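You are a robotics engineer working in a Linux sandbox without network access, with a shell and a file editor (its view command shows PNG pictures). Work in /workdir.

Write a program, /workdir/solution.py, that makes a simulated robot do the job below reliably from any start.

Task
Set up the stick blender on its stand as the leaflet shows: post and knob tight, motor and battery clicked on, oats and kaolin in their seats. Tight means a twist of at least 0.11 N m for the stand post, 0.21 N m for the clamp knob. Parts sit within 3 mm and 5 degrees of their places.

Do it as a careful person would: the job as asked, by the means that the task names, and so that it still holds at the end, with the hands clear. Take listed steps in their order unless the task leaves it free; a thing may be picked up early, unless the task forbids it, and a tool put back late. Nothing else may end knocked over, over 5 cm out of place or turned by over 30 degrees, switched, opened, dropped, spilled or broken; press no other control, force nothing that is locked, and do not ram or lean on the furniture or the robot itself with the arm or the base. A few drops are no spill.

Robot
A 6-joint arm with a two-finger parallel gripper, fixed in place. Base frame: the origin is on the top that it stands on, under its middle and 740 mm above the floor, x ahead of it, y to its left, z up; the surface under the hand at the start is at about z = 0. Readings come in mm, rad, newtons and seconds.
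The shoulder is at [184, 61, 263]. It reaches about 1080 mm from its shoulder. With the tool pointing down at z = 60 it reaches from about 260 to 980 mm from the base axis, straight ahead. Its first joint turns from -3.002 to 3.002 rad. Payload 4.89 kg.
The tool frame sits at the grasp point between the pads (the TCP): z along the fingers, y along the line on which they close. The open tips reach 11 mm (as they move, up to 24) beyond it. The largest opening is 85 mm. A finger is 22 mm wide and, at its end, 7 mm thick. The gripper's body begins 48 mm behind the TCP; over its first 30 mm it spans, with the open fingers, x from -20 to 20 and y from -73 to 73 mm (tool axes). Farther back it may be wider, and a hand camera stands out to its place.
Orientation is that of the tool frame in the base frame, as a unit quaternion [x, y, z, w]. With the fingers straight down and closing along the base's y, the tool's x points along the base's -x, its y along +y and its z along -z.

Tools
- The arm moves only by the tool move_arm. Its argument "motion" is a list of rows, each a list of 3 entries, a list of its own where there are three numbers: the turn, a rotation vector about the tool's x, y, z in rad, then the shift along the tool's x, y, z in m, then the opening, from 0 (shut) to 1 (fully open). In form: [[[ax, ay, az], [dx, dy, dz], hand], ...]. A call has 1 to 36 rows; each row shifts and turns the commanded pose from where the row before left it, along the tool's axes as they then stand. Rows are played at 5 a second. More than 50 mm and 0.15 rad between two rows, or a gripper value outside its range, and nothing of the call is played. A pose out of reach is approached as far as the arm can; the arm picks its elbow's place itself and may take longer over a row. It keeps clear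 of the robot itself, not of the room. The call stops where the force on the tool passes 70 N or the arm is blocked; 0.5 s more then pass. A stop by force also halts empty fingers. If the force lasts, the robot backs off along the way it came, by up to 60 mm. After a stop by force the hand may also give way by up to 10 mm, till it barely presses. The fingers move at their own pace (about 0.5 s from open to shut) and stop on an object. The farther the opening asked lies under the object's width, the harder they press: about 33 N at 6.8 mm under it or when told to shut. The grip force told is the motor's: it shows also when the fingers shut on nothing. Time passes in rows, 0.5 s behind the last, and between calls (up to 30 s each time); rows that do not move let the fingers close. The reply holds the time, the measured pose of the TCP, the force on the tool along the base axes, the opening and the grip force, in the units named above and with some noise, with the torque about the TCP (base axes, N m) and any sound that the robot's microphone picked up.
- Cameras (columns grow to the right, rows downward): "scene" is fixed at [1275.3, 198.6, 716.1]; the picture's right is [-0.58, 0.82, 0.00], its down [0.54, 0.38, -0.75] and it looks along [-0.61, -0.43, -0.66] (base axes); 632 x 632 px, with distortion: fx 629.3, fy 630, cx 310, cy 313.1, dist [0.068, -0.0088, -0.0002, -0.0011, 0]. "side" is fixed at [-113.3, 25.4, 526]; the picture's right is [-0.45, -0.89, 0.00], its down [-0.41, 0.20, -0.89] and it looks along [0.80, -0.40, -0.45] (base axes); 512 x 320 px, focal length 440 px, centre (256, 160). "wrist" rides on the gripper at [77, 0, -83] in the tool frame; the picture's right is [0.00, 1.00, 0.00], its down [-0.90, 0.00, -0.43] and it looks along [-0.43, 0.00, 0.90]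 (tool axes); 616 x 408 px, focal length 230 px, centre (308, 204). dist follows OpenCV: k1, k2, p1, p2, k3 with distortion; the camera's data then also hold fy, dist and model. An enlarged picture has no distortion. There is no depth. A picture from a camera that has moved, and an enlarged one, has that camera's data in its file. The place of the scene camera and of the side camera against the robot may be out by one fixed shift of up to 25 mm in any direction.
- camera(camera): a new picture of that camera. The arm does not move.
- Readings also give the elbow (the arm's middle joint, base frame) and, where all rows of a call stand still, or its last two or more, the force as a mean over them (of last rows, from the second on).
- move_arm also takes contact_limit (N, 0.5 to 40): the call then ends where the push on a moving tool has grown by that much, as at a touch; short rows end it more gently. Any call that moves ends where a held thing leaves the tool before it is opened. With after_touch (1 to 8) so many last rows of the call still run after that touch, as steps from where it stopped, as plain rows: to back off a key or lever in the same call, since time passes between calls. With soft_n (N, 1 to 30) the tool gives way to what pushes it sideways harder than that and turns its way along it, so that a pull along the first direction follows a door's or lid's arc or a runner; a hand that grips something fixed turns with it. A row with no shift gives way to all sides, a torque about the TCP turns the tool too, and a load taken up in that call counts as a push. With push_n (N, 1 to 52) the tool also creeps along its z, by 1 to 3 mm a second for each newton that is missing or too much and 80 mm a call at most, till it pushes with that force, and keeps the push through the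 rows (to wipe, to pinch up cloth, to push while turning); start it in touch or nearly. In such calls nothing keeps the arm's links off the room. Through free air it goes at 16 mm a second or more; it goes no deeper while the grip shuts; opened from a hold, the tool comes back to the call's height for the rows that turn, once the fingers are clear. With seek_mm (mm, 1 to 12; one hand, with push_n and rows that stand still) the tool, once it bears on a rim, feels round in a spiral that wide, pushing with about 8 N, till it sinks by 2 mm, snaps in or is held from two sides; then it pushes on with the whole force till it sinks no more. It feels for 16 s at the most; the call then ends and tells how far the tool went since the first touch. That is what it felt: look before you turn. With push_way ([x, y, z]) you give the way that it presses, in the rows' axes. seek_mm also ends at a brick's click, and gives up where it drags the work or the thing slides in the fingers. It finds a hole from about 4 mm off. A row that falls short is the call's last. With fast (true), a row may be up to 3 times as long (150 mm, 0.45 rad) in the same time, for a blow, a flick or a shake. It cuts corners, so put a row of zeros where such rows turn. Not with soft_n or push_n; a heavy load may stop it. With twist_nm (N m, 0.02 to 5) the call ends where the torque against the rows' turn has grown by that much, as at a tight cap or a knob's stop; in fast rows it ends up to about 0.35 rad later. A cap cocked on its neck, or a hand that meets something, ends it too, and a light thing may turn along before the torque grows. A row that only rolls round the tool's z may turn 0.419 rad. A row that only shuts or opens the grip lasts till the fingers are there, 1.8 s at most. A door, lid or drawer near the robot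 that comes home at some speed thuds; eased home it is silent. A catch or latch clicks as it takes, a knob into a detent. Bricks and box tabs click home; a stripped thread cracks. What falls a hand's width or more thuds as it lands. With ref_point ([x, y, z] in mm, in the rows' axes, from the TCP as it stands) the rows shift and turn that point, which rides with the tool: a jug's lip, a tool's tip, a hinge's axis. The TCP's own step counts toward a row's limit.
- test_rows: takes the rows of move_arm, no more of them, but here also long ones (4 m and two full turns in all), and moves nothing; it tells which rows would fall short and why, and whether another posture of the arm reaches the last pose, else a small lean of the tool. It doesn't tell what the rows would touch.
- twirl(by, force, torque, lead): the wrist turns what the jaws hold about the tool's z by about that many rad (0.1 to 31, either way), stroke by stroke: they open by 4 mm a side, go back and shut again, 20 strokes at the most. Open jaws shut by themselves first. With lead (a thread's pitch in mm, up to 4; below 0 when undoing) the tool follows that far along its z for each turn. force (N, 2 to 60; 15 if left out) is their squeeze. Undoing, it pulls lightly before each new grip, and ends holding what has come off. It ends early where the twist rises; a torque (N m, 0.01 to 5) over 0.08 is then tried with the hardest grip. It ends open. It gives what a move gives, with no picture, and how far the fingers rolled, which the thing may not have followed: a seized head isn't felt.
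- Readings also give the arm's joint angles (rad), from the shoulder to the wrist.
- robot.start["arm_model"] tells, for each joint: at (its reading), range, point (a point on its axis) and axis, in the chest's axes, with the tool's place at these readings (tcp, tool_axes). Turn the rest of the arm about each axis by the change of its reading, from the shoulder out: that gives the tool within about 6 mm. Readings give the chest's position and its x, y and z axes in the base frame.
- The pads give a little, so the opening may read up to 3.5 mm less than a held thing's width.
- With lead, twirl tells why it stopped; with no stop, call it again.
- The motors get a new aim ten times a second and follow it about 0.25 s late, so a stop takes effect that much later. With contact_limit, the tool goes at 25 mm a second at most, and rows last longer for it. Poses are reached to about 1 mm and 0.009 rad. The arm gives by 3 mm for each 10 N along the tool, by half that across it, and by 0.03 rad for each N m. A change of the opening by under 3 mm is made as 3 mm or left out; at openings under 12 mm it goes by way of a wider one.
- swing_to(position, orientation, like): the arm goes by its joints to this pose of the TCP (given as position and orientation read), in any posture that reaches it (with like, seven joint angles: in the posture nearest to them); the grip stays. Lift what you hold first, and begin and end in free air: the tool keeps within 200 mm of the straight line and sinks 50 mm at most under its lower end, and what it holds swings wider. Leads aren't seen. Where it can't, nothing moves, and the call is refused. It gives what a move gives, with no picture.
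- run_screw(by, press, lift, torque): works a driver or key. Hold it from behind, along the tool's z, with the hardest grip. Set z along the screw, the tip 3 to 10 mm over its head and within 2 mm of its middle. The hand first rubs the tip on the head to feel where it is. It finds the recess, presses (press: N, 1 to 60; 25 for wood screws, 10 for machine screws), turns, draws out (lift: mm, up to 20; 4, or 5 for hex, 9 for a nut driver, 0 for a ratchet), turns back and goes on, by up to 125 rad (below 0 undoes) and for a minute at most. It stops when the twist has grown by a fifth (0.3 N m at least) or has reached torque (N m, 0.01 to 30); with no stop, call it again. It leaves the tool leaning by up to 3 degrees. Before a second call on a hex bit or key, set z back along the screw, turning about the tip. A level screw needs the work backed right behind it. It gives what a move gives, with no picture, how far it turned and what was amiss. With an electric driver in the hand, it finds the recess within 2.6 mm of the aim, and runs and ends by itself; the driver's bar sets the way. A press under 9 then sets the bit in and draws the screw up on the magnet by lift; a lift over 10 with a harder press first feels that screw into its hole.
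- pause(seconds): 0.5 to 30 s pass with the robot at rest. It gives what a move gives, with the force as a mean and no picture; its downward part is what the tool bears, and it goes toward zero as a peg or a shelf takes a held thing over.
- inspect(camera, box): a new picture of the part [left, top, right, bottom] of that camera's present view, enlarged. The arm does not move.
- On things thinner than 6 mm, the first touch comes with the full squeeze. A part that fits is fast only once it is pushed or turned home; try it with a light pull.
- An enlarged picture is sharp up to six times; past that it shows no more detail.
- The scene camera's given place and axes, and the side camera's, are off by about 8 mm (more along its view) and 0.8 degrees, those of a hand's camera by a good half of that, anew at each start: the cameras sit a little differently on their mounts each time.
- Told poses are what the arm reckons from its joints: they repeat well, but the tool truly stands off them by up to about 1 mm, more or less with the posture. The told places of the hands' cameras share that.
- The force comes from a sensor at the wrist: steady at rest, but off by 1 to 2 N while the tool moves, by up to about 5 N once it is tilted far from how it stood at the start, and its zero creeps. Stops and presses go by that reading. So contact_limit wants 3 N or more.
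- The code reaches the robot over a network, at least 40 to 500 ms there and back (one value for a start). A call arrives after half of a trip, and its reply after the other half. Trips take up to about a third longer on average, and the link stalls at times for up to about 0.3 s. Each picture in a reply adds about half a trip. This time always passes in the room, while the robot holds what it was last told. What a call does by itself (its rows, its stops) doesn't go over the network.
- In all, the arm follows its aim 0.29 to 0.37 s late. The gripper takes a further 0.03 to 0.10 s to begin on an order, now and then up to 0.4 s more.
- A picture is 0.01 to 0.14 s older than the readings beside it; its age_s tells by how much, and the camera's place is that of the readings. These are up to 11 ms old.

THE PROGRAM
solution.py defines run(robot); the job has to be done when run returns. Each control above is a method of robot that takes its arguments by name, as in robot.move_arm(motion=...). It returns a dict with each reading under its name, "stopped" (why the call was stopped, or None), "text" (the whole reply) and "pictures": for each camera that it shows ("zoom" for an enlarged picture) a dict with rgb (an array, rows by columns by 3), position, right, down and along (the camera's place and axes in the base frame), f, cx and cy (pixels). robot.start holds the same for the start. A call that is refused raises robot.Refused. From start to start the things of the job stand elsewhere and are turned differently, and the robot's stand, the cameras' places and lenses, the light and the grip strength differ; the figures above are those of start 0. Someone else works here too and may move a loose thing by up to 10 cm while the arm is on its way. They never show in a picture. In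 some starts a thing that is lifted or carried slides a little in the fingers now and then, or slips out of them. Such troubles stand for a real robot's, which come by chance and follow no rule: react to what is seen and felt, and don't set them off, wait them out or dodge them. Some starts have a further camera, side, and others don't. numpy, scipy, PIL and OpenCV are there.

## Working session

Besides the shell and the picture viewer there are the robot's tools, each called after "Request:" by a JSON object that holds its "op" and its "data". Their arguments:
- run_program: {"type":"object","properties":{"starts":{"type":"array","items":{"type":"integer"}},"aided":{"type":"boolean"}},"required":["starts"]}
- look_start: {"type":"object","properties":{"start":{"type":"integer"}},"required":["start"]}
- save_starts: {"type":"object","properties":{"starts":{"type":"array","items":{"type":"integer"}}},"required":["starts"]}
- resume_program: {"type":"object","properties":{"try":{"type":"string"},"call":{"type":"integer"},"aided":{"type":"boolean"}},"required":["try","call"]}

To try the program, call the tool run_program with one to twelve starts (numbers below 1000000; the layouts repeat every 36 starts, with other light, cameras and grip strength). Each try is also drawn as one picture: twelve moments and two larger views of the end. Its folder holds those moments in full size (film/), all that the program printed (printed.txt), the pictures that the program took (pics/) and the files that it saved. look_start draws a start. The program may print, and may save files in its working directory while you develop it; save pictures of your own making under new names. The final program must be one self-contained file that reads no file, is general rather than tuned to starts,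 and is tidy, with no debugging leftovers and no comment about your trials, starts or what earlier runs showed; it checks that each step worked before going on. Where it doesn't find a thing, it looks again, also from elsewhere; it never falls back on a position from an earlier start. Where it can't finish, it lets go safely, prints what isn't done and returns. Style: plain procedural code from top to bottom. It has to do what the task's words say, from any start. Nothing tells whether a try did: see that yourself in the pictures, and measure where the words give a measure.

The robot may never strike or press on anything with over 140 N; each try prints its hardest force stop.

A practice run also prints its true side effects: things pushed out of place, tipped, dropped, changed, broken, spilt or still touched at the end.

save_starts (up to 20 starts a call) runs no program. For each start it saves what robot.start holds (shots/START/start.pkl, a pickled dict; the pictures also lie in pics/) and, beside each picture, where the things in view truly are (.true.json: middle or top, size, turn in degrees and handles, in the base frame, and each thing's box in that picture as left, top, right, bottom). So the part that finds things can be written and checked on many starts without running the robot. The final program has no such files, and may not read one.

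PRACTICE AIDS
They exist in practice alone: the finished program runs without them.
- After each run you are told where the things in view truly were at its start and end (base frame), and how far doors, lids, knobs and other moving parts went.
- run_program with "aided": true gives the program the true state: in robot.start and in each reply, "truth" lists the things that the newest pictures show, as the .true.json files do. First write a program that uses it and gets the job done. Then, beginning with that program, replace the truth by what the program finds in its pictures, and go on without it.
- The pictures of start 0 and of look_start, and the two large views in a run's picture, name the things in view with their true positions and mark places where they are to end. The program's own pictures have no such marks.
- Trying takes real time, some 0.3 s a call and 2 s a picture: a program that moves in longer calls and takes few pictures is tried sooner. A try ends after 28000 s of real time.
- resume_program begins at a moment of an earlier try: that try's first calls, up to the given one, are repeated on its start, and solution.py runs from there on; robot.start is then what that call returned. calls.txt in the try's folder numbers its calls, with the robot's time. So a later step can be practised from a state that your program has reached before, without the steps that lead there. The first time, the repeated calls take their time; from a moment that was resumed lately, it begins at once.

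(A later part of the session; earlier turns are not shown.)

```bash
cd /workdir; cat src/c_move.py
```

```text
# ---------------------------------------------------------------- moving the arm

class Trouble(Exception):
    """A step did not go as planned."""


class Stuck(Exception):
    """The job can't go on."""


def take_in(reply):
    """Notes the readings of a reply."""
    state["reply"] = reply
    state["tool"] = pose(reply["position"], Rotation.from_quat(reply["orientation"]).as_rotvec())
    return reply


def straight(start, end, step=45.0, angle=0.14):
    """Tool poses along the straight way from start to end, a row apart."""
    turn, shift = turn_of(inverse(start) @ end), end[:3, 3] - start[:3, 3]
    count = max(1, int(np.ceil(max(np.linalg.norm(shift) / step, np.linalg.norm(turn) / angle) - 1e-6)))
    share = np.arange(1, count + 1)[:, None] / count
    return pose(share * shift) @ start @ pose(turn=share * turn)


def swung(start, end):
    """Tool poses along the way on which all joints turn evenly, a row apart."""
    first, last = joints_for(np.array([start, end]))[0]
    fine = tool_at(first + np.linspace(0, 1, 241)[:, None] * (last - first))
    steps = inverse(fine[:-1]) @ fine[1:]
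    length = np.r_[0, np.cumsum(np.maximum(np.linalg.norm(steps[:, :3, 3], axis=1) / 44,
                                           np.linalg.norm(turn_of(steps), axis=1) / 0.135))]
    share = np.interp(np.linspace(0, length[-1], max(1, int(np.ceil(length[-1]))) + 1)[1:], length, np.linspace(0, 1, 241))
    return tool_at(first + share[:, None] * (last - first))


def rows_for(way):
    steps = inverse(np.concatenate([[state["aim"]], way[:-1]])) @ way
    opening = float(np.clip(state["opening"] / FULL_OPENING, 0, 1))
    return [[turn.tolist(), (step[:3, 3] / 1000).tolist(), opening] for turn, step in zip(turn_of(steps), steps)]


def holding():
    """Whether the fingers still stand as wide as the part that they were shut on."""
    name = state["held"][0]
    return state["reply"]["grip_width"] > WIDTHS[name] - (2 if name == "jug" else 5)


def follow(way, rest=0, **options):
    """Plays the tool poses and then rests for some rows; True if the whole way was gone."""
    way = np.concatenate([way] + [way[-1:]] * rest)
    for first in range(0, len(way), 36):
        piece = way[first:first + 36]
        reply = take_in(state["robot"].move_arm(motion=rows_for(piece), **options))
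        cut_short = bool(reply["stopped"]) or "out of reach" in reply["text"]
        state["aim"] = state["tool"] if cut_short or "push_n" in options else piece[-1]
        if state["held"] and ("left the tool" in reply["text"] or not holding()):
            raise Trouble(f"the {state['held'][0]} has left the fingers")
        if cut_short:
            return False
    return True


def move(target, step=45.0, rest=0, **options):
    return follow(straight(state["aim"], target, step), rest, **options)


def settle(target, point=(0, 0, 0)):
    """Goes to the target and makes up for what a point that rides with the tool stays off its place."""
    move(target, rest=2)
    for _ in range(3):
        off = (carry(target, [point]) - carry(state["tool"], [point]))[0]
        if np.linalg.norm(off) < 0.35:
            return
        if np.linalg.norm(off) > 5:
            raise Trouble("the arm does not get to its aim")
        move(pose(off) @ state["aim"], rest=2)


def set_opening(width, rest=0):
    state["opening"] = width
    follow(np.array([state["aim"]]), rest)
    return state["reply"]["grip_width"]


def open_wide():
    """Takes the empty fingers out of the camera's sight, if there is room for it."""
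    if not state["held"] and state["opening"] < FULL_OPENING:
        if clearance(state["tool"][None], tool_balls(FULL_OPENING), room(without=("unknown",)))[0] > 8:
            set_opening(FULL_OPENING, rest=1)


def aloft(T, height, radius):
    """The pose T lifted to this height and drawn in to where the arm holds it with ease."""
    T = raised(T, max(height - T[2, 3], 0))
    outward = unit((T[:3, 3] - SHOULDER) * (1, 1, 0))
    away = (T[:3, 3] - SHOULDER) @ outward
    shifts = min(away, radius) - away + np.array(sorted(np.arange(-300, 301, 15), key=abs))
    options = pose(shifts[:, None] * outward) @ T
    q, usable = joints_for(options)
    usable &= (q[:, 2] > 0.3) & (q[:, 2] < 2.55)
    return options[usable.argmax()] if usable.any() else T


def joined(stops, vias, later):
    """The way along straight lines through the stops, by the joints through the vias, and straight through the later stops."""
    middle = stops[-1:] + vias + later[:1]
    return np.concatenate([straight(a, b) for a, b in zip(stops, stops[1:])] + [swung(a, b) for a, b in zip(middle, middle[1:])]
                          + [straight(a, b) for a, b in zip(later, later[1:])])


def plain_ways(start, goal, height):
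    """Ways that go up to about this height, across and down, the shortest first."""
    ways = [swung(start, goal)]
    for more, radius in ((20, 2000), (90, 2000), (170, 2000), (260, 2000), (40, 700), (150, 620), (270, 560)):
        for leave, arrive in itertools.product((0, 90), repeat=2):
            first, last = start @ pose((0, 0, -leave)), goal @ pose((0, 0, -arrive))
            stops = [start] + [first] * bool(leave) + [aloft(first, height + more, radius)]
            later = [aloft(last, height + more, radius)] + [last] * bool(arrive) + [goal]
            if joints_for(np.array(stops[1:] + later))[1].all():
                ways.append(joined(stops, [], later))
    return sorted(ways, key=len)


def climb(T, height, balls, things):
    """Stops by which the hand gets as near as it can to this height: back along the tool, then up, on a slant if need be."""
    here, exits = clearance(T[None], balls, things)[0], [(0.0, [T])]
    for back, (east, north) in itertools.product((0, 45, 90), grid((0, -0.35, 0.35), (0, -0.35, 0.35))):
        first = T @ pose((0, 0, -back))
        rises = np.linspace(0, max(height - first[2, 3], 1), 20)
        way = np.concatenate([T @ pose(np.linspace(0, -back, 6)[:, None] * UP), pose(rises[:, None] * (east, north, 1)) @ first])
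        gaps = clearance(way, balls, things)
        count = np.cumprod((gaps > min(here - 2, 6)) & (joints_for(way)[0][:, 2] > 0.15)).sum()
        if count > 6:
            exits.append((way[count - 1, 2, 3] + 2 * np.minimum(gaps[:count], 40).mean() - 0.1 * back - 20 * np.hypot(east, north),
                          [T, first, way[count - 1]]))
    return max(exits, key=lambda choice: choice[0])[1]


def detours(start, goal, height, balls, things):
    """Ways through a posture high over the table, the shortest first."""
    stops, later = climb(start, height, balls, things), climb(goal, height, balls, things)[::-1]
    first, last = joints_for(np.array([stops[-1], later[0]]))[0]
    chance = np.random.default_rng(0)
    q = first + chance.uniform(0, 1, (600, 6)) * (last - first) + chance.normal(0, 0.4, (600, 6))
    vias = tool_at(q)
    keep = (clearance(vias, balls, things) > 40) & (vias[:, 2, 3] > height) & (np.abs(joints_for(vias)[0] - q).max(1) < 1e-3)
    length = np.linalg.norm(q - first, axis=1) + np.linalg.norm(q - last, axis=1)
    yield joined(stops, [], later)
    for via in vias[keep][np.argsort(length[keep])[:40]]:
        yield joined(stops, [via], later)


def route(start, goal, balls, things):
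    """A way through free air from start to goal, over the top of all that may have been moved; or None."""
    ends = clearance(np.array([start, goal]), balls, things)
    height = TALLEST + max((T[2, 3] - carry(T, balls[:, :3])[:, 2] + balls[:, 3]).max() for T in (start, goal))
    best, best_margin = None, -1e9
    for ways, enough in ((plain_ways(start, goal, height), 0), (detours(start, goal, height + 20, balls, things), -15)):
        for way in ways if best_margin < -15 else ():
            whole = np.concatenate([[start], way])
            if np.abs(np.diff(joints_for(whole)[0], axis=0)).max() > 0.6:
                continue
            dense = np.stack([(2 * whole[:-1] + whole[1:]) / 3, (whole[:-1] + 2 * whole[1:]) / 3, whole[1:]], 1).reshape(-1, 4, 4)
            dense[:, :3, :3] = Rotation.from_matrix(dense[:, :3, :3]).as_matrix()
            gaps = clearance(dense, balls, things)
            gone, left = (np.linalg.norm(dense[:, :3, 3] - T[:3, 3], axis=1) for T in (start, goal))
            least = np.minimum(np.minimum(ends[0] + 0.1 * np.maximum(gone, 90), ends[1] + 0.1 * np.maximum(left, 90)) - 11, 6)
            wanted = np.minimum(np.minimum(ends[0] - 2 + 0.3 * gone, ends[1] - 2 + 0.3 * left), 42)
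            between = np.min([np.linalg.norm(dense[:, :2, 3] - T[:2, 3], axis=1) for T in (start, goal)], 0) > 60
            low = (carry(dense[between], balls[:, :3])[..., 2] - balls[:, 3] < TALLEST).any()
            margin = min((gaps - wanted).min(), 0) - 6 * low
            if (gaps >= np.maximum(least, -200)).all() and margin > best_margin:
                best, best_margin = way, margin
            if best_margin >= enough:
                break
    return best


def travel(goal, rest=2, insist=True):
    """Takes the hand, and what it holds, through free air to the goal; False if there is no way."""
    state["aim"] = state["tool"]
    way = route(state["tool"], goal, loaded_balls(state["reply"]["grip_width"]), room(without=("unknown",)))
    if way is None and insist:
        raise Trouble("there is no free way for the arm")
    if way is not None and not follow(way, rest):
        raise Trouble("the arm was stopped on its way")
    return way is not None
```

```bash
cd /workdir; cat src/g_plan.py src/h_hand.py
```

```text
# ---------------------------------------------------------------- choosing a grip

def gaps_to_jug(grips):
    """The least gap between the open fingers, on their way in to each grip, and the jug's rim and handle."""
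    handle = np.vstack([stroke(start, end, 3.0)[0] for start, end in zip(HANDLE, HANDLE[1:])])
    fingers = finger_balls(open_for("jug"), tip_reach(open_for("jug")))
    way = carry(grips[:, None] @ pose(-np.arange(0, 50, 3)[:, None] * UP), fingers[:, :3])
    rim = jug_rim()
    rim = np.vstack([stroke(start, end, 1.5)[0] for start, end in zip(rim, np.roll(rim, 1, 0))])
    return (np.minimum(KDTree(rim).query(way)[0] - 2, KDTree(handle).query(way)[0] - 6) - fingers[:, 3]).min((1, 2))


def grips_for(name, for_seat):
    """Tool poses in the part's frame that hold it, and how unwelcome each is."""
    down = pose(turn=(0, np.pi, 0))
    if name == "jug":
        angle, tilt, flip = grid(np.radians([-95, -80, -65, -50, -35, 35, 50, 65, 80, 95]),
                                 np.radians(np.arange(-50, 51, 10)), (0, np.pi)).T
        wall = spin(angle - np.pi / 2) @ pose((0, JUG_WALL, JUG_HEIGHT), (-(JUG_WALL - JUG_FOOT) / JUG_HEIGHT, 0, 0))
        grips = wall @ pose((0, 0, -12)) @ pose(turn=tilt[:, None] * (0, 1, 0)) @ down @ pose((0, 0, -6)) @ spin(flip)
        gaps = gaps_to_jug(grips)
        return grips[gaps > 3], (12 * np.abs(tilt) + 2 * np.abs(np.abs(angle) - 1.2) + np.maximum(8 - gaps, 0))[gaps > 3]
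    if name == "holder":
        tilt, back, flip, aside = grid(np.radians(np.arange(-40, 41, 10)), (19, 21, 23.5, 26), (0, np.pi), (-5, 0, 8)).T
        grips = pose((0, 46, HOLDER_HEIGHT / 2) + aside[:, None] * (0, 1, 0), (0, 0, np.pi / 2)) @ pose(turn=tilt[:, None] * (0, 1, 0))
        return grips @ down @ spin(flip) @ pose(-back[:, None] * UP), 12 * np.abs(tilt) + 0.8 * back + 0.5 * np.abs(aside)
    height, back = GRIP_HEIGHTS[name]
    angles = np.radians(np.arange(0, 360, 15))
    if for_seat:
        if name == "motor":
            angles = np.radians([-30, -15, 0, 15, 30, 150, 165, 180, 195, 210])
        angle, tilt, back, aside = grid(angles, np.radians(TILTS), (back, back + 3, back + 6), [0]).T
        cost = (40 if name in THREADS else 12) * np.abs(tilt) + 0.8 * back
    else:
        height = MIDDLES[name]
        angle, tilt, back, aside = grid(angles, np.radians(np.arange(-135, 136, 15)), np.arange(0, 19, 3), ASIDE.get(name, [0])).T
        cost = 2 * np.abs(tilt) + 0.5 * back + 0.2 * np.abs(aside)
    grips = raised(spin(angle), height + aside) @ pose(turn=tilt[:, None] * (0, 1, 0)) @ down @ pose(-back[:, None] * UP)
    palm = hand_balls(WIDTHS[name])
    free = (distance(carry(grips, palm[:, :3]), ([], cylinders_of(name, np.eye(4)))) - palm[:, 3]).min(1) > 1
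    return grips[free], cost[free]


def open_for(name):
    return WIDTHS[name] + (24 if name == "jug" else 15)


def cost_at(tools, name, rise, things, spare=0.0):
    """How unwelcome it is to take or leave the part at these tool poses; infinite where it can't be done with spare mm to spare."""
    balls = tool_balls(open_for(name), WIDTHS[name])
    cost = np.zeros(len(tools))
    for back, height, least in ((0, 0, -1.0), (BACK_OFF, 0, 2.0), (0, rise, 2.0), (BACK_OFF / 3, 0, 0.0),
                                (2 * BACK_OFF / 3, 0, 1.0), (0, rise / 2, 0.0)):
        left = np.isfinite(cost)
        there = raised(tools[left] @ pose((0, 0, -back)), height)
        gaps = clearance(there, balls, things, wide_floor=True)
        q = joints_for(there)[0]
        play = np.minimum(q - JOINT_LOW, JOINT_HIGH - q)
        strain = np.maximum((0.1, 0.1, 0.4, 0.2, 0.3, 0.55) - play, 0) @ (12, 12, 12, 8, 8, 4) + 0.05 * np.abs(q[:, 5])
        doable = (gaps > least + spare) & (play > max(spare, 0) * np.array([0.004, 0.01, 0.05, 0.02, 0.02, 0.02])).all(1)
        cost[left] += np.where(doable, 0.2 * np.maximum(20 - gaps, 0) + 0.6 * np.maximum(6 - gaps, 0) + strain, np.inf)
    return cost


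def plan_carry(name, places, dislike, rise, for_seat, spare=2.0, without=()):
    """The best grip that takes the part and leaves it at one of the places, and that place; or None."""
    T, things = state["poses"][name], room(without=(name, *without))
    if for_seat and name == "motor" and not upright(T):
        return None
    grips, cost = grips_for(name, for_seat)
    tools = T @ grips
    cost = cost + 10 * np.abs(tools[:, 2, 1]) * (name != "jug") + 4 * np.arccos(np.clip(-tools[:, 2, 2], -1, 1)) ** 2
    cost = cost + cost_at(tools, name, LIFT, things, spare)
    order = np.argsort(cost)[:np.isfinite(cost).sum()]
    best, plan = np.inf, None
    for first in range(0, len(order), 16):
        batch = order[first:first + 16]
        if cost[batch[0]] >= best - 2:
            break
        tools = (places[:, None] @ grips[batch]).reshape(-1, 4, 4)
        total = cost_at(tools, name, rise, things, 2.0) + 4 * np.arccos(np.clip(-tools[:, 2, 2], -1, 1)) ** 2
        total = total.reshape(len(places), -1) + dislike[:, None] + cost[batch]
        place, grip = np.unravel_index(total.argmin(), total.shape)
        if total[place, grip] < best:
            best, plan = total[place, grip], (grips[batch[grip]], places[place])
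    return plan


def free_places(name, T):
    """Places to stand the part, which is at T, on the bare table in easy reach, and how unwelcome each is."""
    spots = np.c_[grid(np.arange(-900, 901, 20), np.arange(-900, 901, 20)), np.zeros(91 * 91)]
    away = np.linalg.norm(spots[:, :2] - SHOULDER[:2], axis=1)
    inside = inside_table(spots)
    keep = (away > 420) & (away < 800) & (inside > 80) & (np.linalg.norm(spots - state["poses"]["base"][:3, 3], axis=1) < 600)
    spots, away, inside = spots[keep], away[keep], inside[keep]
    things = room(without=(name, "unknown"))
    gaps = np.minimum(distance(spots + 15 * UP, things), distance(spots + 120 * UP, things) - 30)
    girth = max(np.hypot(x, y) + radius for x, y, radius, *_ in HULLS[name])
    score = np.minimum(gaps - girth, 90) - 0.15 * np.abs(away - 620) + 0.3 * np.minimum(inside, 190) - 1000 * (gaps < girth + 15)
    score -= 0.08 * np.linalg.norm(spots[:, :2] - T[:2, 3], axis=1)
    chosen = []
    while len(chosen) < 6 and score.max() > -500:
        chosen.append(spots[score.argmax()])
        score[np.linalg.norm(spots - chosen[-1], axis=1) < 80] = -1000
    rank, angle = grid(range(len(chosen)), np.radians(np.arange(0, 360, 30))).reshape(-1, 2).T
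    return pose(np.reshape(chosen, (-1, 3))[rank.astype(int)]) @ spin(angle), 0.7 * rank


def plan_seat(name, spare):
    places = places_for(name)
    return plan_carry(name, places, np.zeros(len(places)), STEPS[name][2], True, spare)


def leads_on(name, T):
    """Whether the part could be taken from the pose T to its seat, or else be stood up."""
    kept, state["poses"][name] = state["poses"][name], T
    plan = plan_seat(name, 2.0) if upright(T) else plan_carry(name, *free_places(name, T), LIFT, False)
    state["poses"][name] = kept
    return plan is not None


def plan_halt(name, spare, due=False, without=()):
    """A grip and a free place on the table for the part; if it is due, a place from which it gets on."""
    T = state["poses"][name]
    spots, dislike = free_places(name, T)
    rests = [np.eye(4)] + [lying(name) @ spin(np.arctan2(-T[2, 1], -T[2, 0])) for _ in range(name in SIDE_COLOURS)]
    for rest in rests:
        tried = np.zeros(len(spots))
        for _ in range(10):
            plan = plan_carry(name, spots @ rest, dislike + tried, LIFT, False, spare, without)
            if plan is None:
                break
            if not due or leads_on(name, plan[1]):
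                return plan
            tried += 30 * (np.abs(spots @ rest - plan[1])[:, :3, :3].max((1, 2)) < 0.3) + 3 * (np.abs(spots @ rest - plan[1])[:, :2, 3].max(1) < 1)
    return None


def plan_take(name):
    """What to do to get the part: which part to take, its grip, and the place to set it down if it can't go straight on."""
    balls = part_balls(name, state["poses"][name])[:, :3]
    gaps = {other: distance(balls, ([], cylinders_of(other, T))).min() for other, T in state["poses"].items()
            if other not in (name, "base", *state["done"])}
    neighbours = sorted((other for other in gaps if gaps[other] < 130), key=gaps.get)
    for spare in (2.0, -2.0, -6.0):
        plan = plan_seat(name, spare)
        if plan:
            return name, plan[0], None
        plan = plan_halt(name, spare, due=True)
        if plan:
            return name, *plan
        for other, without in [(other, [other]) for other in neighbours] + [(other, neighbours) for other in neighbours]:
            plan = plan_halt(name, spare, without=without) and plan_halt(other, spare)
            if plan:
                return other, *plan
    raise Trouble(f"there is no way to take the {name}")


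# ---------------------------------------------------------------- taking and leaving a part

def in_hand():
    """Measures how the part sits in the fingers, in which it may have slid and turned; True if it is there."""
    name, held = state["held"]
    if not holding():
        return False
    down = unit(state["tool"][2, :3] * (-1, 0, -1))
    view = look(np.vstack([corners_of(name, state["tool"] @ pose(slide * down) @ held) for slide in (0, 20)]), 14)
    tool, pivot = view["tool"], view["tool"] @ pose(turn=(0, np.arctan2(held[0, 2], held[2, 2]), 0))
    steps, loose = np.linspace(-1, 1, 7), 0.03 * (name in ("jug", "holder"))
    best, share = fit(name, tool @ held, [view], pivot, (0.5, loose * 15, 0.5, loose / 3, 0, loose / 3), blur=1.0)
    merit = share + (-0.08 if name == "jug" else 0.02)
    for slide, leeway in ((0, 6), (10, 6), (20, 6), (30, 6), (-10, 6), (0, 18), (20, 18)):
        search = grid(leeway * steps, [0], leeway * steps, [0], leeway / 50 * steps, [0])
        if name == "jug":
            search = grid(leeway * steps[::2] / 1.5, [0], leeway * steps[::2] / 1.5, [0], leeway / 60 * steps, 0.18 * steps)
        if slide == 0 and leeway < 10 or share < (0.55 if leeway > 10 or name == "jug" else 0.67):
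            T, found = fit(name, tool @ pose(slide * down) @ held, [view], pivot,
                           (leeway / 2, 0.5 + 30 * loose, leeway / 2, 0.003 + loose, leeway / 120, 3 * loose), search, leeway / 3)
            change = inverse(tool @ held) @ T
            doubt = 0.003 * np.linalg.norm(carry(change, [(0, 0, HEIGHTS[name] / 2)]) - HEIGHTS[name] / 2 * UP) + 0.3 * lean(change)
            if found - doubt > merit:
                best, share, merit = T, found, found - doubt
    if share > 0.35:
        state["held"] = name, inverse(tool) @ best
    return share > 0.35


def check_hold():
    if not in_hand():
        raise Trouble(f"the {state['held'][0]} slipped in the fingers")


def find_buttons():
    """Looks round the standing motor till its buttons show, and turns its frame toward them."""
    T, views, toward = state["poses"]["motor"], [], None
    angles = np.radians(np.arange(0, 360, 2))
    outward = np.c_[np.cos(angles), np.sin(angles), 0 * angles]
    for _ in range(7):
        go_to_see("motor", T, 260, views if toward is None else (), toward, steep=0.5)
        views.append(look(corners_of("motor", T), 25))
        T, share = on_table("motor", T, views[-1:], 6)
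        if share < 0.3:
            return
        tones, sight = tones_of(views[-1]), unit((views[-1]["at"] - T[:3, 3]) * (1, 1, 0))
        green = np.mean([likeness(sample(tones, pixels(views[-1], T[:3, 3] + BUTTON_RADIUS * outward + (height + off) * UP), np.nan), "green")
                         for height in BUTTON_HEIGHTS for off in (-2, 0, 2)], 0)
        green = np.where((outward @ sight > 0.3) & (green > 0.4), green, 0)
        if green.sum() > 3:
            toward = unit(green @ outward)
            state["poses"]["motor"] = pose(T[:3, 3]) @ spin(np.arctan2(toward[1], toward[0]))
            if toward @ sight > 0.85 or len(views) > 1 and views[-2].get("buttons"):
                return
            views[-1]["buttons"] = True
    if toward is None:
        raise Trouble("the motor's buttons are not to be seen")


def still_there(name, leeway):
    """Measures a loose part again; True if it is within leeway mm of where it was."""
    before = state["poses"][name]
    T, share = on_table(name, before, [look(corners_of(name, before), 13 + leeway)], leeway)
    if share > (0.28 if name == "jug" else 0.4):
        state["poses"][name] = T
    return state["poses"][name] is T


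def approach(name, grip):
    """Takes the open hand right before the grip, with the part in view all along; False if the part has moved."""
    before = cost_at((state["poses"][name] @ grip)[None], name, LIFT, room(without=(name,)))[0]
    set_opening(open_for(name))
    travel(state["poses"][name] @ grip @ pose((0, 0, -BACK_OFF)), rest=3)
    if still_there(name, 12):
        tool = state["poses"][name] @ grip
        if not np.isfinite(cost_at(tool[None], name, LIFT, room(without=(name,)), 0.0 if np.isfinite(before) else -8.0)[0]):
            return False
        move(tool @ pose((0, 0, -BACK_OFF)))
        if move(tool @ pose((0, 0, -NEAR)), 5.0, rest=2, contact_limit=4) and still_there(name, 3):
            return True
        move(tool @ pose((0, 0, -BACK_OFF)), 15.0)
    search_for(name)
    return False


def grasp(name, grip):
    """Goes in along the fingers, shuts them on the part and lifts it."""
    tool = state["poses"][name] @ grip
    settle(tool @ pose((0, 0, -NEAR)))
    if not move(state["aim"] @ pose((0, 0, NEAR)), 4.0, rest=2, contact_limit=4):
        move(tool @ pose((0, 0, -BACK_OFF)), 15.0)
        raise Trouble(f"the hand met something on its way to the {name}")
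    set_opening(WIDTHS[name] + 8)
    width = set_opening(max(WIDTHS[name] - 12, 0), rest=2)
    if not WIDTHS[name] - (2 if name == "jug" else 5) < width < WIDTHS[name] + 6:
        let_go(name)
        search_for(name)
        raise Trouble(f"the fingers missed the {name}")
    off = inverse(state["tool"]) @ tool
    state["held"] = name, pose(off[:3, 3] * (1, 0, 1), turn_of(off) * (0, 1, 0)) @ inverse(grip)
    del state["poses"][name]
    start = state["aim"]
    if not move(raised(start, LIFT), 5.0, rest=2, contact_limit=9):
        move(start, 5.0)
        let_go(name)
        raise Trouble(f"the {name} does not come up")
    check_hold()


def held_pose():
    return state["tool"] @ state["held"][1]


def let_go(name):
    """Opens the fingers and draws them back, leaning the hand where the arm is at full stretch."""
    if state["held"]:
        state["poses"][name] = held_pose()
        state["held"] = None
    state["aim"] = state["tool"]
    set_opening(open_for(name), rest=2)
    back = state["aim"] @ pose((0, 0, -BACK_OFF))
    hinge = pose(back[:3, 3]) @ spin(bearing_of(back[:3, 3]))
    goals = hinge @ pose(turn=np.arange(0, 0.3, 0.04)[:, None] * (0, -1, 0)) @ inverse(hinge) @ back
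    move(goals[(joints_for(goals)[0][:, 2] > 0.2).argmax()], 15.0, rest=2)
    open_wide()


def height_over(place):
    return held_pose()[2, 3] - place[2, 3]


def lower(place, rise, free=6.0, expected=0.0):
    """Takes the held part down till it touches, which should be about expected mm over its place."""
    tool = place @ inverse(state["held"][1])
    move(raised(tool, rise))
    if move(raised(tool, free), 4.0, contact_limit=4):
        settle(raised(tool, free), state["held"][1][:3, 3])
        left = free if free < 20 else 6
        if free < 20 or move(raised(state["aim"], left - free), 2.0, contact_limit=4):
            move(raised(state["aim"], -9 - left), 1.0, contact_limit=4)
    if abs(height_over(place) - expected) > 2.5:
        in_hand()
    if height_over(place) < -5:
        move(raised(tool, rise), 5.0)
        raise Trouble(f"the {state['held'][0]} finds nothing to stand on")


def set_down(preferred=None):
    """Stands the held part on the table, at the preferred place if there is a way to it."""
    name, held = state["held"]
    places, dislike = free_places(name, held_pose())
    cost = cost_at(places @ inverse(held), name, LIFT, room(without=("unknown",))) + dislike
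    choice = list(places[np.argsort(cost)[:min(np.isfinite(cost).sum(), 12)]])
    for place in choice if preferred is None else [preferred] + choice:
        if travel(raised(place, LIFT) @ inverse(held), rest=3, insist=False):
            check_hold()
            lower(place, LIFT)
            if height_over(place) > 4:
                move(raised(state["aim"], LIFT), 10.0)
                raise Trouble(f"the {name} met something on its way to the table")
            let_go(name)
            state["poses"][name] = place
            return
    raise Trouble(f"there is no room to put the {name} down")


def put_down_anyhow():
    """Lowers what the hand holds, as it hangs, onto a free spot till it touches, and lets go."""
    name = state["held"][0]
    balls = part_balls(name, held_pose())
    lowest = (balls[:, 2] - balls[:, 3]).min()
    for place in free_places(name, held_pose())[0][::12]:
        shift = (place[:3, 3] - balls[:, :3].mean(0)) * (1, 1, 0) + (70 - lowest) * UP
        if travel(pose(shift) @ state["tool"], insist=False):
            break
    move(raised(state["tool"], -state["tool"][2, 3]), 3.0, contact_limit=4)
    let_go(name)


def take(name):
    """Takes the part with a grip that suits its seat; sets it, or what is in the way, down elsewhere first if need be."""
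    for _ in range(9):
        if name == "motor" and upright(state["poses"][name]):
            find_buttons()
        part, grip, halt = plan_take(name)
        if approach(part, grip):
            grasp(part, grip)
            if halt is None:
                return
            set_down(halt)
    raise Trouble(f"the {name} could not be taken")
```

```bash
cd /workdir; cat src/i_steps.py; cat dev/e21.py
```

```text
# ---------------------------------------------------------------- keeping track of the stand

def seat_of(name):
    """The part's pose on the base, as the leaflet has it."""
    spot, height = STEPS[name][:2]
    return state["poses"]["base"] @ pose((*spot, height)) @ spin(-np.pi / 2 * (name == "motor"))


def places_for(name):
    """The poses in which the part may be put on, in line with what it goes onto."""
    seat, poses = seat_of(name), state["poses"]
    if name in UNDER:
        under = poses[UNDER[name]]
        off = 0.7 * (under[:3, 3] + under[:3, 2] * (seat[2, 3] - under[2, 3]) - seat[:3, 3]) * (1, 1, 0)
        if name == "holder":
            post = seat @ pose((0, HOLDER_SPAN, 0))
            return (post @ spin(np.clip(off @ seat[:3, 0] / HOLDER_SPAN, -0.04, 0.04)) @ inverse(post) @ seat)[None]
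        seat = pose(off) @ seat
    return seat @ spin(np.radians(np.arange(0, 1 if name in ("jug", "motor") else 360, 15)))


def shifted(name, T):
    """How far a point of the thing is, at the most, from where it was."""
    return np.linalg.norm(corners_of(name, T) - corners_of(name, state["poses"][name]), axis=1).max()


def stand_stays(name):
    """Whether a picture shows the base, or else what the held part goes onto, where it was."""
    for other in ["base"] + [UNDER[name] for _ in range(name in UNDER)]:
        T = state["poses"][other]
        T, share = on_table(other, T, [look(corners_of(other, T))], 6)
        if share > 0.35:
            return shifted(other, T) < 3
    return False


def follow_base(views):
    """Measures the base in these pictures, or else in new ones, and follows it if it has moved."""
    base = state["poses"]["base"]
    T, share = on_table("base", base, views, 6) if views else (base, 0)
    if share < 0.35:
        views = []
        for _ in range(3):
            go_to_see("base", base, 430, views)
            views.append(look())
        chart = chart_of(views, base[:2, 3] - 330, base[:2, 3] + 330, 4.0)
        guesses = [base] + [T for _, T in candidates(chart, "base", np.eye(4), inside_table(chart["cells"]) > 20, 3)]
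        T, share = max((on_table("base", guess, views, 16) for guess in guesses), key=lambda result: result[1])
        T, share = on_table("base", T, [look(corners_of("base", T))] + views, 4)
        if share < 0.28:
            raise Trouble("the base is not to be found")
    if shifted("base", T) > 2.2:
        for name in state["done"]:
            state["poses"][name] = T @ inverse(base) @ state["poses"][name]
        state["poses"]["base"] = T


def measure(name, views, leaning=0.015):
    """Measures a part on the stand anew; True if the pictures show it."""
    T = state["poses"][name]
    steps, turns = np.linspace(-3, 3, 5), name in ("jug", "holder")
    T, share = fit(name, T, views, T @ pose((0, 0, HEIGHTS[name] / 2 * (name != "holder"))), (2, 2, 2, leaning, leaning, 0.06 * turns),
                   grid(steps, steps, steps, [0], [0], steps / 30 if turns else [0]), blur=1.5)
    if share > 0.25:
        state["poses"][name] = T
    return share > 0.25


def sits(name, slack=2.5):
    """Whether the part, as last measured, is within slack mm of where the leaflet has it."""
    off = inverse(seat_of(name)) @ state["poses"][name]
    middle = np.array([0, 0, HEIGHTS[name] / 2 * (name != "holder")])
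    miss = carry(off, [middle])[0] - middle
    turned = abs(heading(off)) if name in ("jug", "holder") else 0
    return np.linalg.norm(miss[:2]) < slack and abs(miss[2] + 0.6) < slack + 0.8 and max(lean(off), turned) < slack / 45


def inspect_step(name, slack):
    """Looks at the part that has just been put on from two sides or more; True if it is seen there."""
    shown = [name] + {"lid": ["shaft"], "holder": ["shaft"], "knob": ["shaft", "holder"]}.get(name, [])
    views, wide, seen = [], [], False
    for count in range(4):
        if count:
            go_to_see(name, state["poses"][name], 280, views)
        views.append(look(np.vstack([corners_of(part, state["poses"][part]) for part in shown])))
        wide.append(look(corners_of("base", state["poses"]["base"])))
        if count:
            follow_base(wide)
            seen = measure(name, views)
            for part in shown[1:]:
                measure(part, views, leaning=0)
            if seen and sits(name, slack):
                break
    return seen


# ---------------------------------------------------------------- fastening

def press(force, rows=8, **options):
    """Pushes the held part straight down with this force; True if it clicks."""
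    down = -state["tool"][2, :3]
    follow(np.array([state["tool"]]), rows, push_n=force, push_way=down.tolist(), **options)
    return "heard:" in state["reply"]["text"] and "thud" not in state["reply"]["text"]


def ease_in(place, allowed):
    """Helps the held part down with a light push; True if it is no higher than allowed then."""
    for options in ({}, {"soft_n": 2}, {"seek_mm": 3}):
        if height_over(place) > allowed:
            press(8, **options)
    return height_over(place) <= allowed


def twist_felt():
    return np.dot(state["reply"]["torque"], -state["tool"][:3, 2])


def tighten(name):
    """Turns the snug part on in one firm grip, by ever smaller steps; True if it is tight then."""
    aim, least, stiffness, _ = THREADS[name]
    zeros = []
    for _ in range(3):
        set_opening(WIDTHS[name] + 8, rest=1)
        zeros.append(twist_felt())
    set_opening(WIDTHS[name] - 12, rest=2)
    felt, turned = [0.0, 0.0], 0.0
    while np.mean(felt[-2:]) < aim and turned < 1.35 * aim / stiffness + 0.1:
        step = np.clip(0.45 * (aim - felt[-1]) / stiffness, 0.014 / stiffness, 0.06 / stiffness)
        move(state["aim"] @ spin(step), rest=2)
        felt.append(twist_felt() - np.mean(zeros))
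        turned += step
    return np.convolve(felt, (0.5, 0.5)).max() > least


def screw_on(name, place):
    """Turns the part, which stands on its thread, till it is tight."""
    high = np.clip(height_over(place), 0, THREADS[name][3])
    state["held"], state["poses"][name] = None, place
    over = pose(place[:3, 3] + sum(GRIP_HEIGHTS[name]) * UP) @ facing(bearing_of(place[:3, 3]))
    set_opening(WIDTHS[name] + 12, rest=1)
    move(raised(over, high) @ spin(heading(inverse(over) @ state["tool"])), 2.0)
    snug = False
    for _ in range(16):
        set_opening(WIDTHS[name] + 12, rest=1)
        roll = -1.0 if snug else joints_for(state["tool"])[0][5]
        follow(swung(state["tool"], raised(over, high) @ spin(roll - joints_for(over)[0][5])))
        settle(state["aim"])
        if snug and tighten(name):
            state["fastened"].add(name)
            return let_go(name)
        if not snug:
            before = state["tool"][2, 3]
            reply = take_in(state["robot"].twirl(by=16, force=12, torque=0.07, lead=PITCH))
            state["aim"], state["opening"] = state["tool"], reply["grip_width"]
            high = max(high - (before - state["tool"][2, 3]), 0)
            if reply["grip_width"] < WIDTHS[name] + 2:
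                let_go(name)
                raise Trouble(f"the {name} has left its thread")
        snug = not snug and bool(reply["stopped"])
    let_go(name)
    raise Stuck(f"the {name} does not get tight")


def click_on(name, place):
    """Pushes the held part home, ever harder, till it clicks."""
    for force in (12, 22, 28):
        clicked = press(force, 10)
        if clicked:
            press(force, 4)
            break
    press(2, 6)
    let_go(name)
    if not clicked:
        push_home(name, place)
    state["fastened"].add(name)


def push_home(name, place):
    """Presses on the part's top with the shut fingers."""
    tips = pose(place[:3, 3] + HEIGHTS[name] * UP) @ pose(turn=turn_of(state["tool"])) @ pose((0, 0, -tip_reach(0)))
    set_opening(0, rest=2)
    travel(raised(tips, 25))
    settle(raised(tips, 25))
    move(raised(state["aim"], -30), 1.5, contact_limit=4)
    clicked = press(20, 8) | press(34, 10)
    press(2, 6)
    high = state["tool"][2, 3] - tips[2, 3]
    move(raised(state["tool"], 30), 10.0)
    if not clicked and not -5 < high < 2.5:
        raise Trouble(f"the {name} does not click on")


# ---------------------------------------------------------------- the job

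def bring(name):
    """Takes the part and brings it over its seat; gives its pose there."""
    rise, looked = STEPS[name][2], False
    for _ in range(5):
        if not state["held"]:
            take(name)
        places = places_for(name)
        cost = cost_at(places @ inverse(state["held"][1]), name, rise, room())
        for place in places[np.argsort(cost)[:min(np.isfinite(cost).sum(), 6)]]:
            if travel(raised(place, rise) @ inverse(state["held"][1]), rest=3, insist=False):
                check_hold()
                if looked or stand_stays(name):
                    return place
                follow_base([])
                looked = True
                break
        else:
            set_down()
    raise Trouble(f"there is no way to put the {name} on")


def put_on(name, slack):
    """One try at a step of the leaflet."""
    rise, free = STEPS[name][2:]
    resting = THREADS[name][3] if name in THREADS else CLICKED.get(name, 0.0)
    place = bring(name)
    lower(place, rise, free, resting)
    if not ease_in(place, resting + 2.0):
        move(raised(place, rise) @ inverse(state["held"][1]), 5.0)
        if not stand_stays(name):
            follow_base([])
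        raise Trouble(f"the {name} does not go down to its seat")
    if name in THREADS:
        screw_on(name, place)
    elif name in CLICKED:
        click_on(name, place)
    else:
        let_go(name)
    state["poses"][name] = place
    if not inspect_step(name, slack):
        search_for(name)
    if not sits(name, 6.0 if name in state["fastened"] else slack):
        raise Trouble(f"the {name} does not sit in its place")


def recover(name):
    """After a mishap, finds out where the parts are; True if the named one sits in its place after all."""
    take_in(state["robot"].pause(seconds=1.0))
    state["aim"] = state["tool"]
    lost = [part for part in STEPS if part not in state["poses"]] + [name] * (name in state["fastened"])
    if state["held"]:
        part = state["held"][0]
        if in_hand():
            lost.remove(part)
            if part != name:
                set_down()
        elif holding():
            put_down_anyhow()
        else:
            let_go(part)
    for part in dict.fromkeys(lost):
        search_for(part)
    if name in state["fastened"] and sits(name, 6.0):
        return True
    state["fastened"].discard(name)
    return name in lost and name not in THREADS and name not in CLICKED and sits(name, 2.2)


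def do_step(name):
    for count, slack in enumerate((2.2, 2.5, 2.8, 3.0, 3.0, 3.0, 3.0)):
        try:
            if not (count and recover(name)):
                put_on(name, slack)
            return
        except Trouble as trouble:
            print(f"{trouble}; trying again")
    raise Trouble(f"the {name} could not be put on")


def clear_off():
    """Puts down what the hand holds and takes it up and away."""
    for way_down in (set_down, put_down_anyhow, lambda: let_go(state["held"][0])):
        try:
            if state["held"]:
                way_down()
            travel(aloft(state["tool"], 480, 480), insist=False)
            return
        except (Trouble, state["robot"].Refused) as trouble:
            print(trouble)


def run(robot):
    state.clear()
    state.update(robot=robot, poses={}, done=[], fastened=set(), fixtures=[], leaflets=[], clutter=[], held=None, unknown=True,
                 seat=np.zeros(6), told_shift=np.zeros(3), opening=FULL_OPENING)
    take_in(robot.start)
    state["aim"] = state["tool"]
    try:
        survey()
        for name in STEPS:
            do_step(name)
            state["done"].append(name)
    except (Trouble, Stuck, robot.Refused) as trouble:
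        print(f"Stopped: {trouble}")
    clear_off()
    missing = [name for name in STEPS if name not in state["done"]]
    astray = [name for name in state["done"] if not sits(name, 3.0)]
    if astray:
        print("Not quite in place: " + ", ".join(astray))
    print("Not done: " + ", ".join(missing) if missing else "The blender is set up.")
def run(robot):
    dev_begin(robot); state['done']=[]; state['fixtures']=[]; state['unknown']=True
    move(aloft(state["tool"], 430, 560)); set_opening(0)
    def creep(tag,way,n):
        for k in range(n):
            ok=move(pose(4*np.array(way,float))@state['aim'],2.0,rest=2); r=state['reply']; f=np.linalg.norm(np.array(r['force'])-(f0 if k else r['force']))
            if k==0: f0=np.array(r['force'])
            if 'leant' in r['text'] or f>3 or not ok:
                q=np.array(r['joint_angles'] if 'joint_angles' in r else [v for kk,v in r.items() if 'joint' in kk][0])[[0,1,3,4,5,6]]
                qq=joints_for(state['tool'])[0]; e,w,s,o=arm_points(qq); c=w+WRIST_SIDE*s+WRIST_OUT*o; z=state['tool'][:3,2]; d=np.array(way,float)
                print(tag,k,'f %.0f'%f,[l[:60] for l in r['text'].split('\n') if 'leant' in l],'wrist %.1f w2 %.1f centre %.1f tip %.1f'%(w@d,(w+WRIST_SIDE*s)@d,c@d,(state['tool'][:3,3]+tip_reach(0)*z)@d),'s %.2f o %.2f z %.2f f %.2f'%(s@d,o@d,z@d,unit(w-e)@d)); break
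        else: print(tag,'nothing')
        move(pose(-60*np.array(way,float))@state['aim'],10.)
    def at_wall(T,gap):
        qq=joints_for(T)[0]
        for _ in range(4):
            e,w,s,o=arm_points(joints_for(T)[0]); c=w+WRIST_SIDE*s+WRIST_OUT*o; y=min(w[1],c[1],T[1,3]+40); T=pose((0,-700+gap-y,0))@T
        return T
    for tag,T in (('tip',pose((200,-600,480))@facing(-np.pi/2,1.3,0)),('down',pose((194,-600,420))@facing(-np.pi/2,0,0)),('in',pose((194,-500,420))@facing(-np.pi/2,-0.7,0)),
                  ('cap',pose((620,-420,400))@facing(-0.9,-0.9,0)),('cap2',pose((700,-420,380))@facing(0.2,0.9,0))):
        T=at_wall(T,95)
        if not travel(T,insist=False): print(tag,'no way',joints_for(T)); continue
        creep(tag,(0,-1,0),18)
    T=pose((760,100,260))@facing(0,1.57,np.pi)
    if travel(T,insist=False): move(raised(T,-70),10.); creep('table',(0,0,-1),16)
    else: print('no way',joints_for(T))
```

```bash
cd /workdir; sed -i 's/facing(0,1.57,np.pi)/facing(0,1.35,np.pi)/' dev/e21.py; dev/build.sh z_dev.py e21.py; cat dev/build.sh; cat src/e_see.py
```

```text
#!/bin/bash
cd /workdir; cat src/*.py "${@/#/dev/}" > solution.py; python3 -m py_compile solution.py
# ---------------------------------------------------------------- pictures

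def corrected(view):
    """The view with the hand camera's measured seat put in for the told one."""
    seat = state["seat"]
    at = view["told_at"] - state["told_shift"] + view["told_axes"] @ seat[:3]
    return dict(view, at=at, axes=view["told_axes"] @ pose(turn=seat[3:])[:3, :3])


def as_view(picture):
    axes = Rotation.from_matrix(np.stack([picture["right"], picture["down"], picture["along"]], 1)).as_matrix()
    lab = cv2.GaussianBlur(cv2.cvtColor(np.float32(picture["rgb"]) / 255, cv2.COLOR_RGB2Lab), (0, 0), 0.8)
    grain = np.median(np.linalg.norm(lab[:, 2:] - lab[:, :-2], axis=2)) / 2
    at = np.array(picture["position"], float)
    return {"rgb": np.asarray(picture["rgb"]), "lab": lab, "grain": 0.35 + 1.6 * grain, "f": picture["f"],
            "middle": np.array([picture["cx"], picture["cy"]]) - 0.5, "at": at, "axes": axes, "told_at": at, "told_axes": axes,
            "fingers": np.zeros((0, 4))}


def look(points=None, margin=12.0):
    """A picture of the hand camera; with points, enlarged to the part that shows them."""
    robot, tool = state["robot"], state["tool"]
    picture = None
    if points is not None:
        whole = state["robot"].start["pictures"]["wrist"]
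        size = np.array(np.shape(whole["rgb"])[1::-1], float)
        guess = {"at": carry(tool, [CAMERA_AT])[0], "axes": tool[:3, :3] @ CAMERA_AXES, "f": whole["f"], "middle": size / 2}
        uv = np.clip(pixels(guess, points), 0, size)
        half = (np.ptp(uv, axis=0) / 2 + margin * zoom_at(guess, points) + 4)
        half = size / 2 * np.clip((half / (size / 2)).max(), 1 / 6, 1)
        middle = np.clip((uv.min(0) + uv.max(0)) / 2, half, size - half)
        if half[0] < 0.45 * size[0]:
            picture = robot.inspect(camera="wrist", box=[int(k) for k in np.r_[middle - half, middle + half]])["pictures"]["zoom"]
    if picture is None:
        picture = robot.camera(camera="wrist")["pictures"]["wrist"]
    view = as_view(picture)
    turned = view["axes"] @ CAMERA_AXES.T
    view["shift"] = view["at"] - turned @ CAMERA_AT - tool[:3, 3]
    view["tool"] = pose(view["at"] - state["told_shift"] - turned @ CAMERA_AT, Rotation.from_matrix(turned).as_rotvec())
    balls = tool_balls(state["reply"]["grip_width"])
    balls = balls[(balls[:, 2] > -80) & (balls[:, 0] < 30)]
    view["fingers"] = np.c_[carry(view["tool"], balls[:, :3]), balls[:, 3]]
    view["held"] = state["held"] and (state["held"][0], view["tool"] @ state["held"][1])
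    return corrected(view)


def behind_fingers(view, points):
    ray = unit(points - view["at"])
    off = view["fingers"][:, :3] - view["at"]
    along = ray @ off.T
    miss = (off ** 2).sum(1) - along ** 2
    nearer = along < np.linalg.norm(points - view["at"], axis=-1, keepdims=True) + 2
    return ((miss < (view["fingers"][:, 3] + 1) ** 2) & nearer).any(-1)


def hidden(view, points, name):
    """Which points of the named part lie behind the fingers or behind another thing."""
    boxes, cylinders = room(without=(name, "jug", "base", "unknown"))
    cylinders = cylinders[len(state["clutter"]):]
    if view.get("held") and view["held"][0] not in (name, "jug"):
        cylinders += cylinders_of(*view["held"])
    reach = np.linalg.norm(view["at"] - points, axis=1, keepdims=True)
    along = np.minimum(np.arange(3, 240, 8.0), reach - 5)
    if view.get("held") and view["held"][0] != name:
        along = np.hstack([along, np.maximum(reach - np.arange(60, 300, 8.0), 3)])
    rays = points[:, None] + unit(view["at"] - points)[:, None] * along[..., None]
    return (distance(rays, (boxes, cylinders)) < -0.5).any(1) | behind_fingers(view, points)


def corners_of(name, T):
    """Points that span the part."""
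    if name == "base":
        return carry(T, grid((-PLATE_HALF[0], PLATE_HALF[0]), (-PLATE_HALF[1], PLATE_HALF[1]), (PLATE_TOP,)))
    return carry(T, np.vstack([circle((x, y), radius, z)[0][::4] for x, y, radius, *ends in HULLS[name] for z in ends]))


def facing(bearing, tilt=0.0, roll=0.0):
    """The tool's turn with the camera on the near side, leaning by tilt toward the bearing and rolled."""
    return spin(bearing) @ pose(turn=(0, np.pi - tilt, 0)) @ spin(roll)


def bearing_of(point):
    return np.arctan2(point[1] - SHOULDER[1], point[0] - SHOULDER[0])


def base_edges(view, leeway):
    """The view, points on the base's lines and the edges that it shows for them; None if the base doesn't fit."""
    base, steps = state["poses"]["base"], np.linspace(-1, 1, 5)
    across = np.arange(-leeway, leeway + 1, 3.0)
    T, _ = fit("base", base, [view], base, (10, 10, 10, 0, 0, 0.1),
               grid(across, across, 0.8 * leeway * steps, [0], [0], leeway / 300 * steps), blur=3.5)
    T, share = fit("base", T, [view], T, (5, 5, 6, 0.01, 0.01, 0.02), blur=3.0)
    points, tangents = visible_lines("base", T, view)
    return (view, points) + nearest_edges(view, carry(T, points), tangents @ T[:3, :3].T, 0.8) if share > 0.55 else None


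def calibrate(views):
    """Measures the hand camera's seat, and the base, from pictures of the base taken from several sides."""
    state["told_shift"] = np.mean([view["shift"] for view in views], 0)

    def misfit(values, bound):
        state["seat"] = values[3:9]
        T = base @ pose((*values[:2], 0), (0, 0, values[2]))
        errors = [values[3:9] / (4, 4, 4, 0.008, 0.008, 0.008), values[9:] / 0.3]
        for (view, points, uv, across, clear), stray in zip(matches, values[9:].reshape(-1, 3)):
            gaps = ((pixels(corrected(view), carry(T, points) + stray) - uv) * across).sum(1) * clear
            errors.append(bound * np.arctan(gaps / bound) * 30 / np.sqrt(len(points)))
        return np.concatenate(errors)

    for leeway, needed in ((21, 3), (6, 5)):
        base = state["poses"]["base"]
        matches = [match for match in (base_edges(corrected(view), leeway) for view in views) if match]
        if len(matches) < needed:
            return False
        values = np.r_[0, 0, 0, state["seat"], np.zeros(3 * len(matches))]
        for bound in (20.0, 0.6):
            values = least_squares(misfit, values, x_scale="jac", args=(bound,), max_nfev=12).x
        state["seat"] = values[3:9]
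        state["poses"]["base"] = base @ pose((*values[:2], 0), (0, 0, values[2]))
    return np.abs(values[9:]).max() < 1.5


def measure_base():
    """Looks at the base from many sides."""
    middle = state["poses"]["base"][:3, 3]
    views = []
    for roll, pitch, sway, ahead, aside, away in (
            (2.7, 0, 0, 20, -100, 260), (2.7, -0.5, 0, 0, 0, 260), (1.4, 0, 0, 20, 0, 230), (1.4, 0.5, 0, 0, 0, 260),
            (0, 0, 0, 40, -130, 270), (0, 0, 0.5, 0, 0, 240), (0, 0.5, 0, 0, 0, 240), (0, 0, -0.5, 0, 0, 240),
            (0, 0, 0, 40, 130, 270), (-1.5, 0.4, 0, 0, 0, 260), (-1.5, 0, 0, -20, 0, 340)):
        for more in (0, 40, 90):
            goal = pose(middle) @ facing(bearing_of(middle), 0, roll) @ pose(turn=(sway, pitch, 0))
            goal = aloft(goal @ pose((ahead, aside, -away - more)), 0, 2000)
            if clearance(goal[None], tool_balls(FULL_OPENING), room())[0] > 22 and travel(goal, rest=3, insist=False):
                views.append(look(corners_of("base", state["poses"]["base"])))
                break
    return calibrate(views)
```

Request:
{"op": "run_program", "data": {"starts": [79], "aided": true}}

```text
start 79: the program ran to its end; ended at 100 s after 53 calls; force stops 0; side effects: none; picture: runs/024_start79/film.png
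truly, at the start (base frame, mm): blender stand base middle [811.0, -332.0, 15.0], turned -177.0 degrees; blending jug middle [1064.0, -353.0, 60.0], turned -33.0 degrees; stand blender shaft middle [954.0, -144.0, 90.0], turned 179.0 degrees; splash lid middle [580.0, -413.0, 17.0], turned 180.0 degrees; holder arm middle [608.0, -267.0, 7.0], turned 179.0 degrees; oats dose jar middle [458.0, -491.0, 28.0], turned -107.0 degrees; kaolin dose jar middle [485.0, -224.0, 28.0], turned 17.0 degrees; stand post middle [701.0, -129.0, 13.0], turned 26.0 degrees; clamp knob middle [649.0, -637.0, 11.0], turned 79.0 degrees; blender motor middle [767.0, -156.0, 23.0], turned 34.0 degrees; battery pack middle [497.0, -141.0, 22.0], turned -57.0 degrees; letter n block middle [355.0, -248.0, 12.0], turned -90.0 degrees; letter a block middle [355.0, -183.0, 12.0], turned 180.0 degrees; letter l block middle [300.0, -248.0, 12.0], turned 0.0 degrees; letter t block middle [300.0, -183.0, 12.0], turned 180.0 degrees; lock wedge middle [245.0, -293.0, 11.0], turned 180.0 degrees
truly, at the end (base frame, mm): blender stand base middle [811.0, -332.0, 15.0], turned -177.0 degrees; blending jug middle [1064.0, -353.0, 60.0], turned -33.0 degrees; stand blender shaft middle [954.0, -144.0, 90.0], turned 179.0 degrees; splash lid middle [580.0, -413.0, 17.0], turned 180.0 degrees; holder arm middle [608.0, -267.0, 7.0], turned 179.0 degrees; oats dose jar middle [458.0, -491.0, 28.0], turned -107.0 degrees; kaolin dose jar middle [485.0, -224.0, 28.0], turned 17.0 degrees; stand post middle [701.0, -129.0, 13.0], turned 26.0 degrees; clamp knob middle [649.0, -637.0, 11.0], turned 79.0 degrees; blender motor middle [767.0, -156.0, 23.0], turned 34.0 degrees; battery pack middle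 [497.0, -141.0, 22.0], turned -57.0 degrees; light switch rocker middle [1000.0, -686.0, 453.0], turned to 7.0 degrees (shut -7.0, open 7.0); blender stand leaflet middle [902.0, -571.0, 133.0], turned 178.0 degrees
truly, parts that move: light switch rocker turns from -7 (shut) to 7 (open) degrees: 7 at the start, 7 to 7 on the way, 7 at the end
tip 7 f 11 [] wrist 415.8 w2 414.0 centre 440.9 tip 697.2 s -0.01 o 0.27 z 0.96 f 0.81
down 10 f 6 [] wrist 545.8 w2 545.8 centre 645.6 tip 647.9 s 0.00 o 1.00 z 0.01 f 1.00
in 9 f 1 ['the wrist leant on something, up to 23 N'] wrist 567.2 w2 567.2 centre 643.5 tip 471.6 s 0.00 o 0.76 z -0.65 f 1.00
cap no way (array([-0.92,  1.18,  0.  ,  0.28,  1.58, -0.01]), np.False_)
cap2 13 f 1 ['the wrist leant on something, up to 45 N'] wrist 628.6 w2 571.8 centre 658.4 tip 616.4 s -0.42 o 0.87 z -0.16 f 0.90
no way (array([-0.07,  0.73,  2.02,  4.1 ,  1.5 ,  3.13]), np.False_)
```

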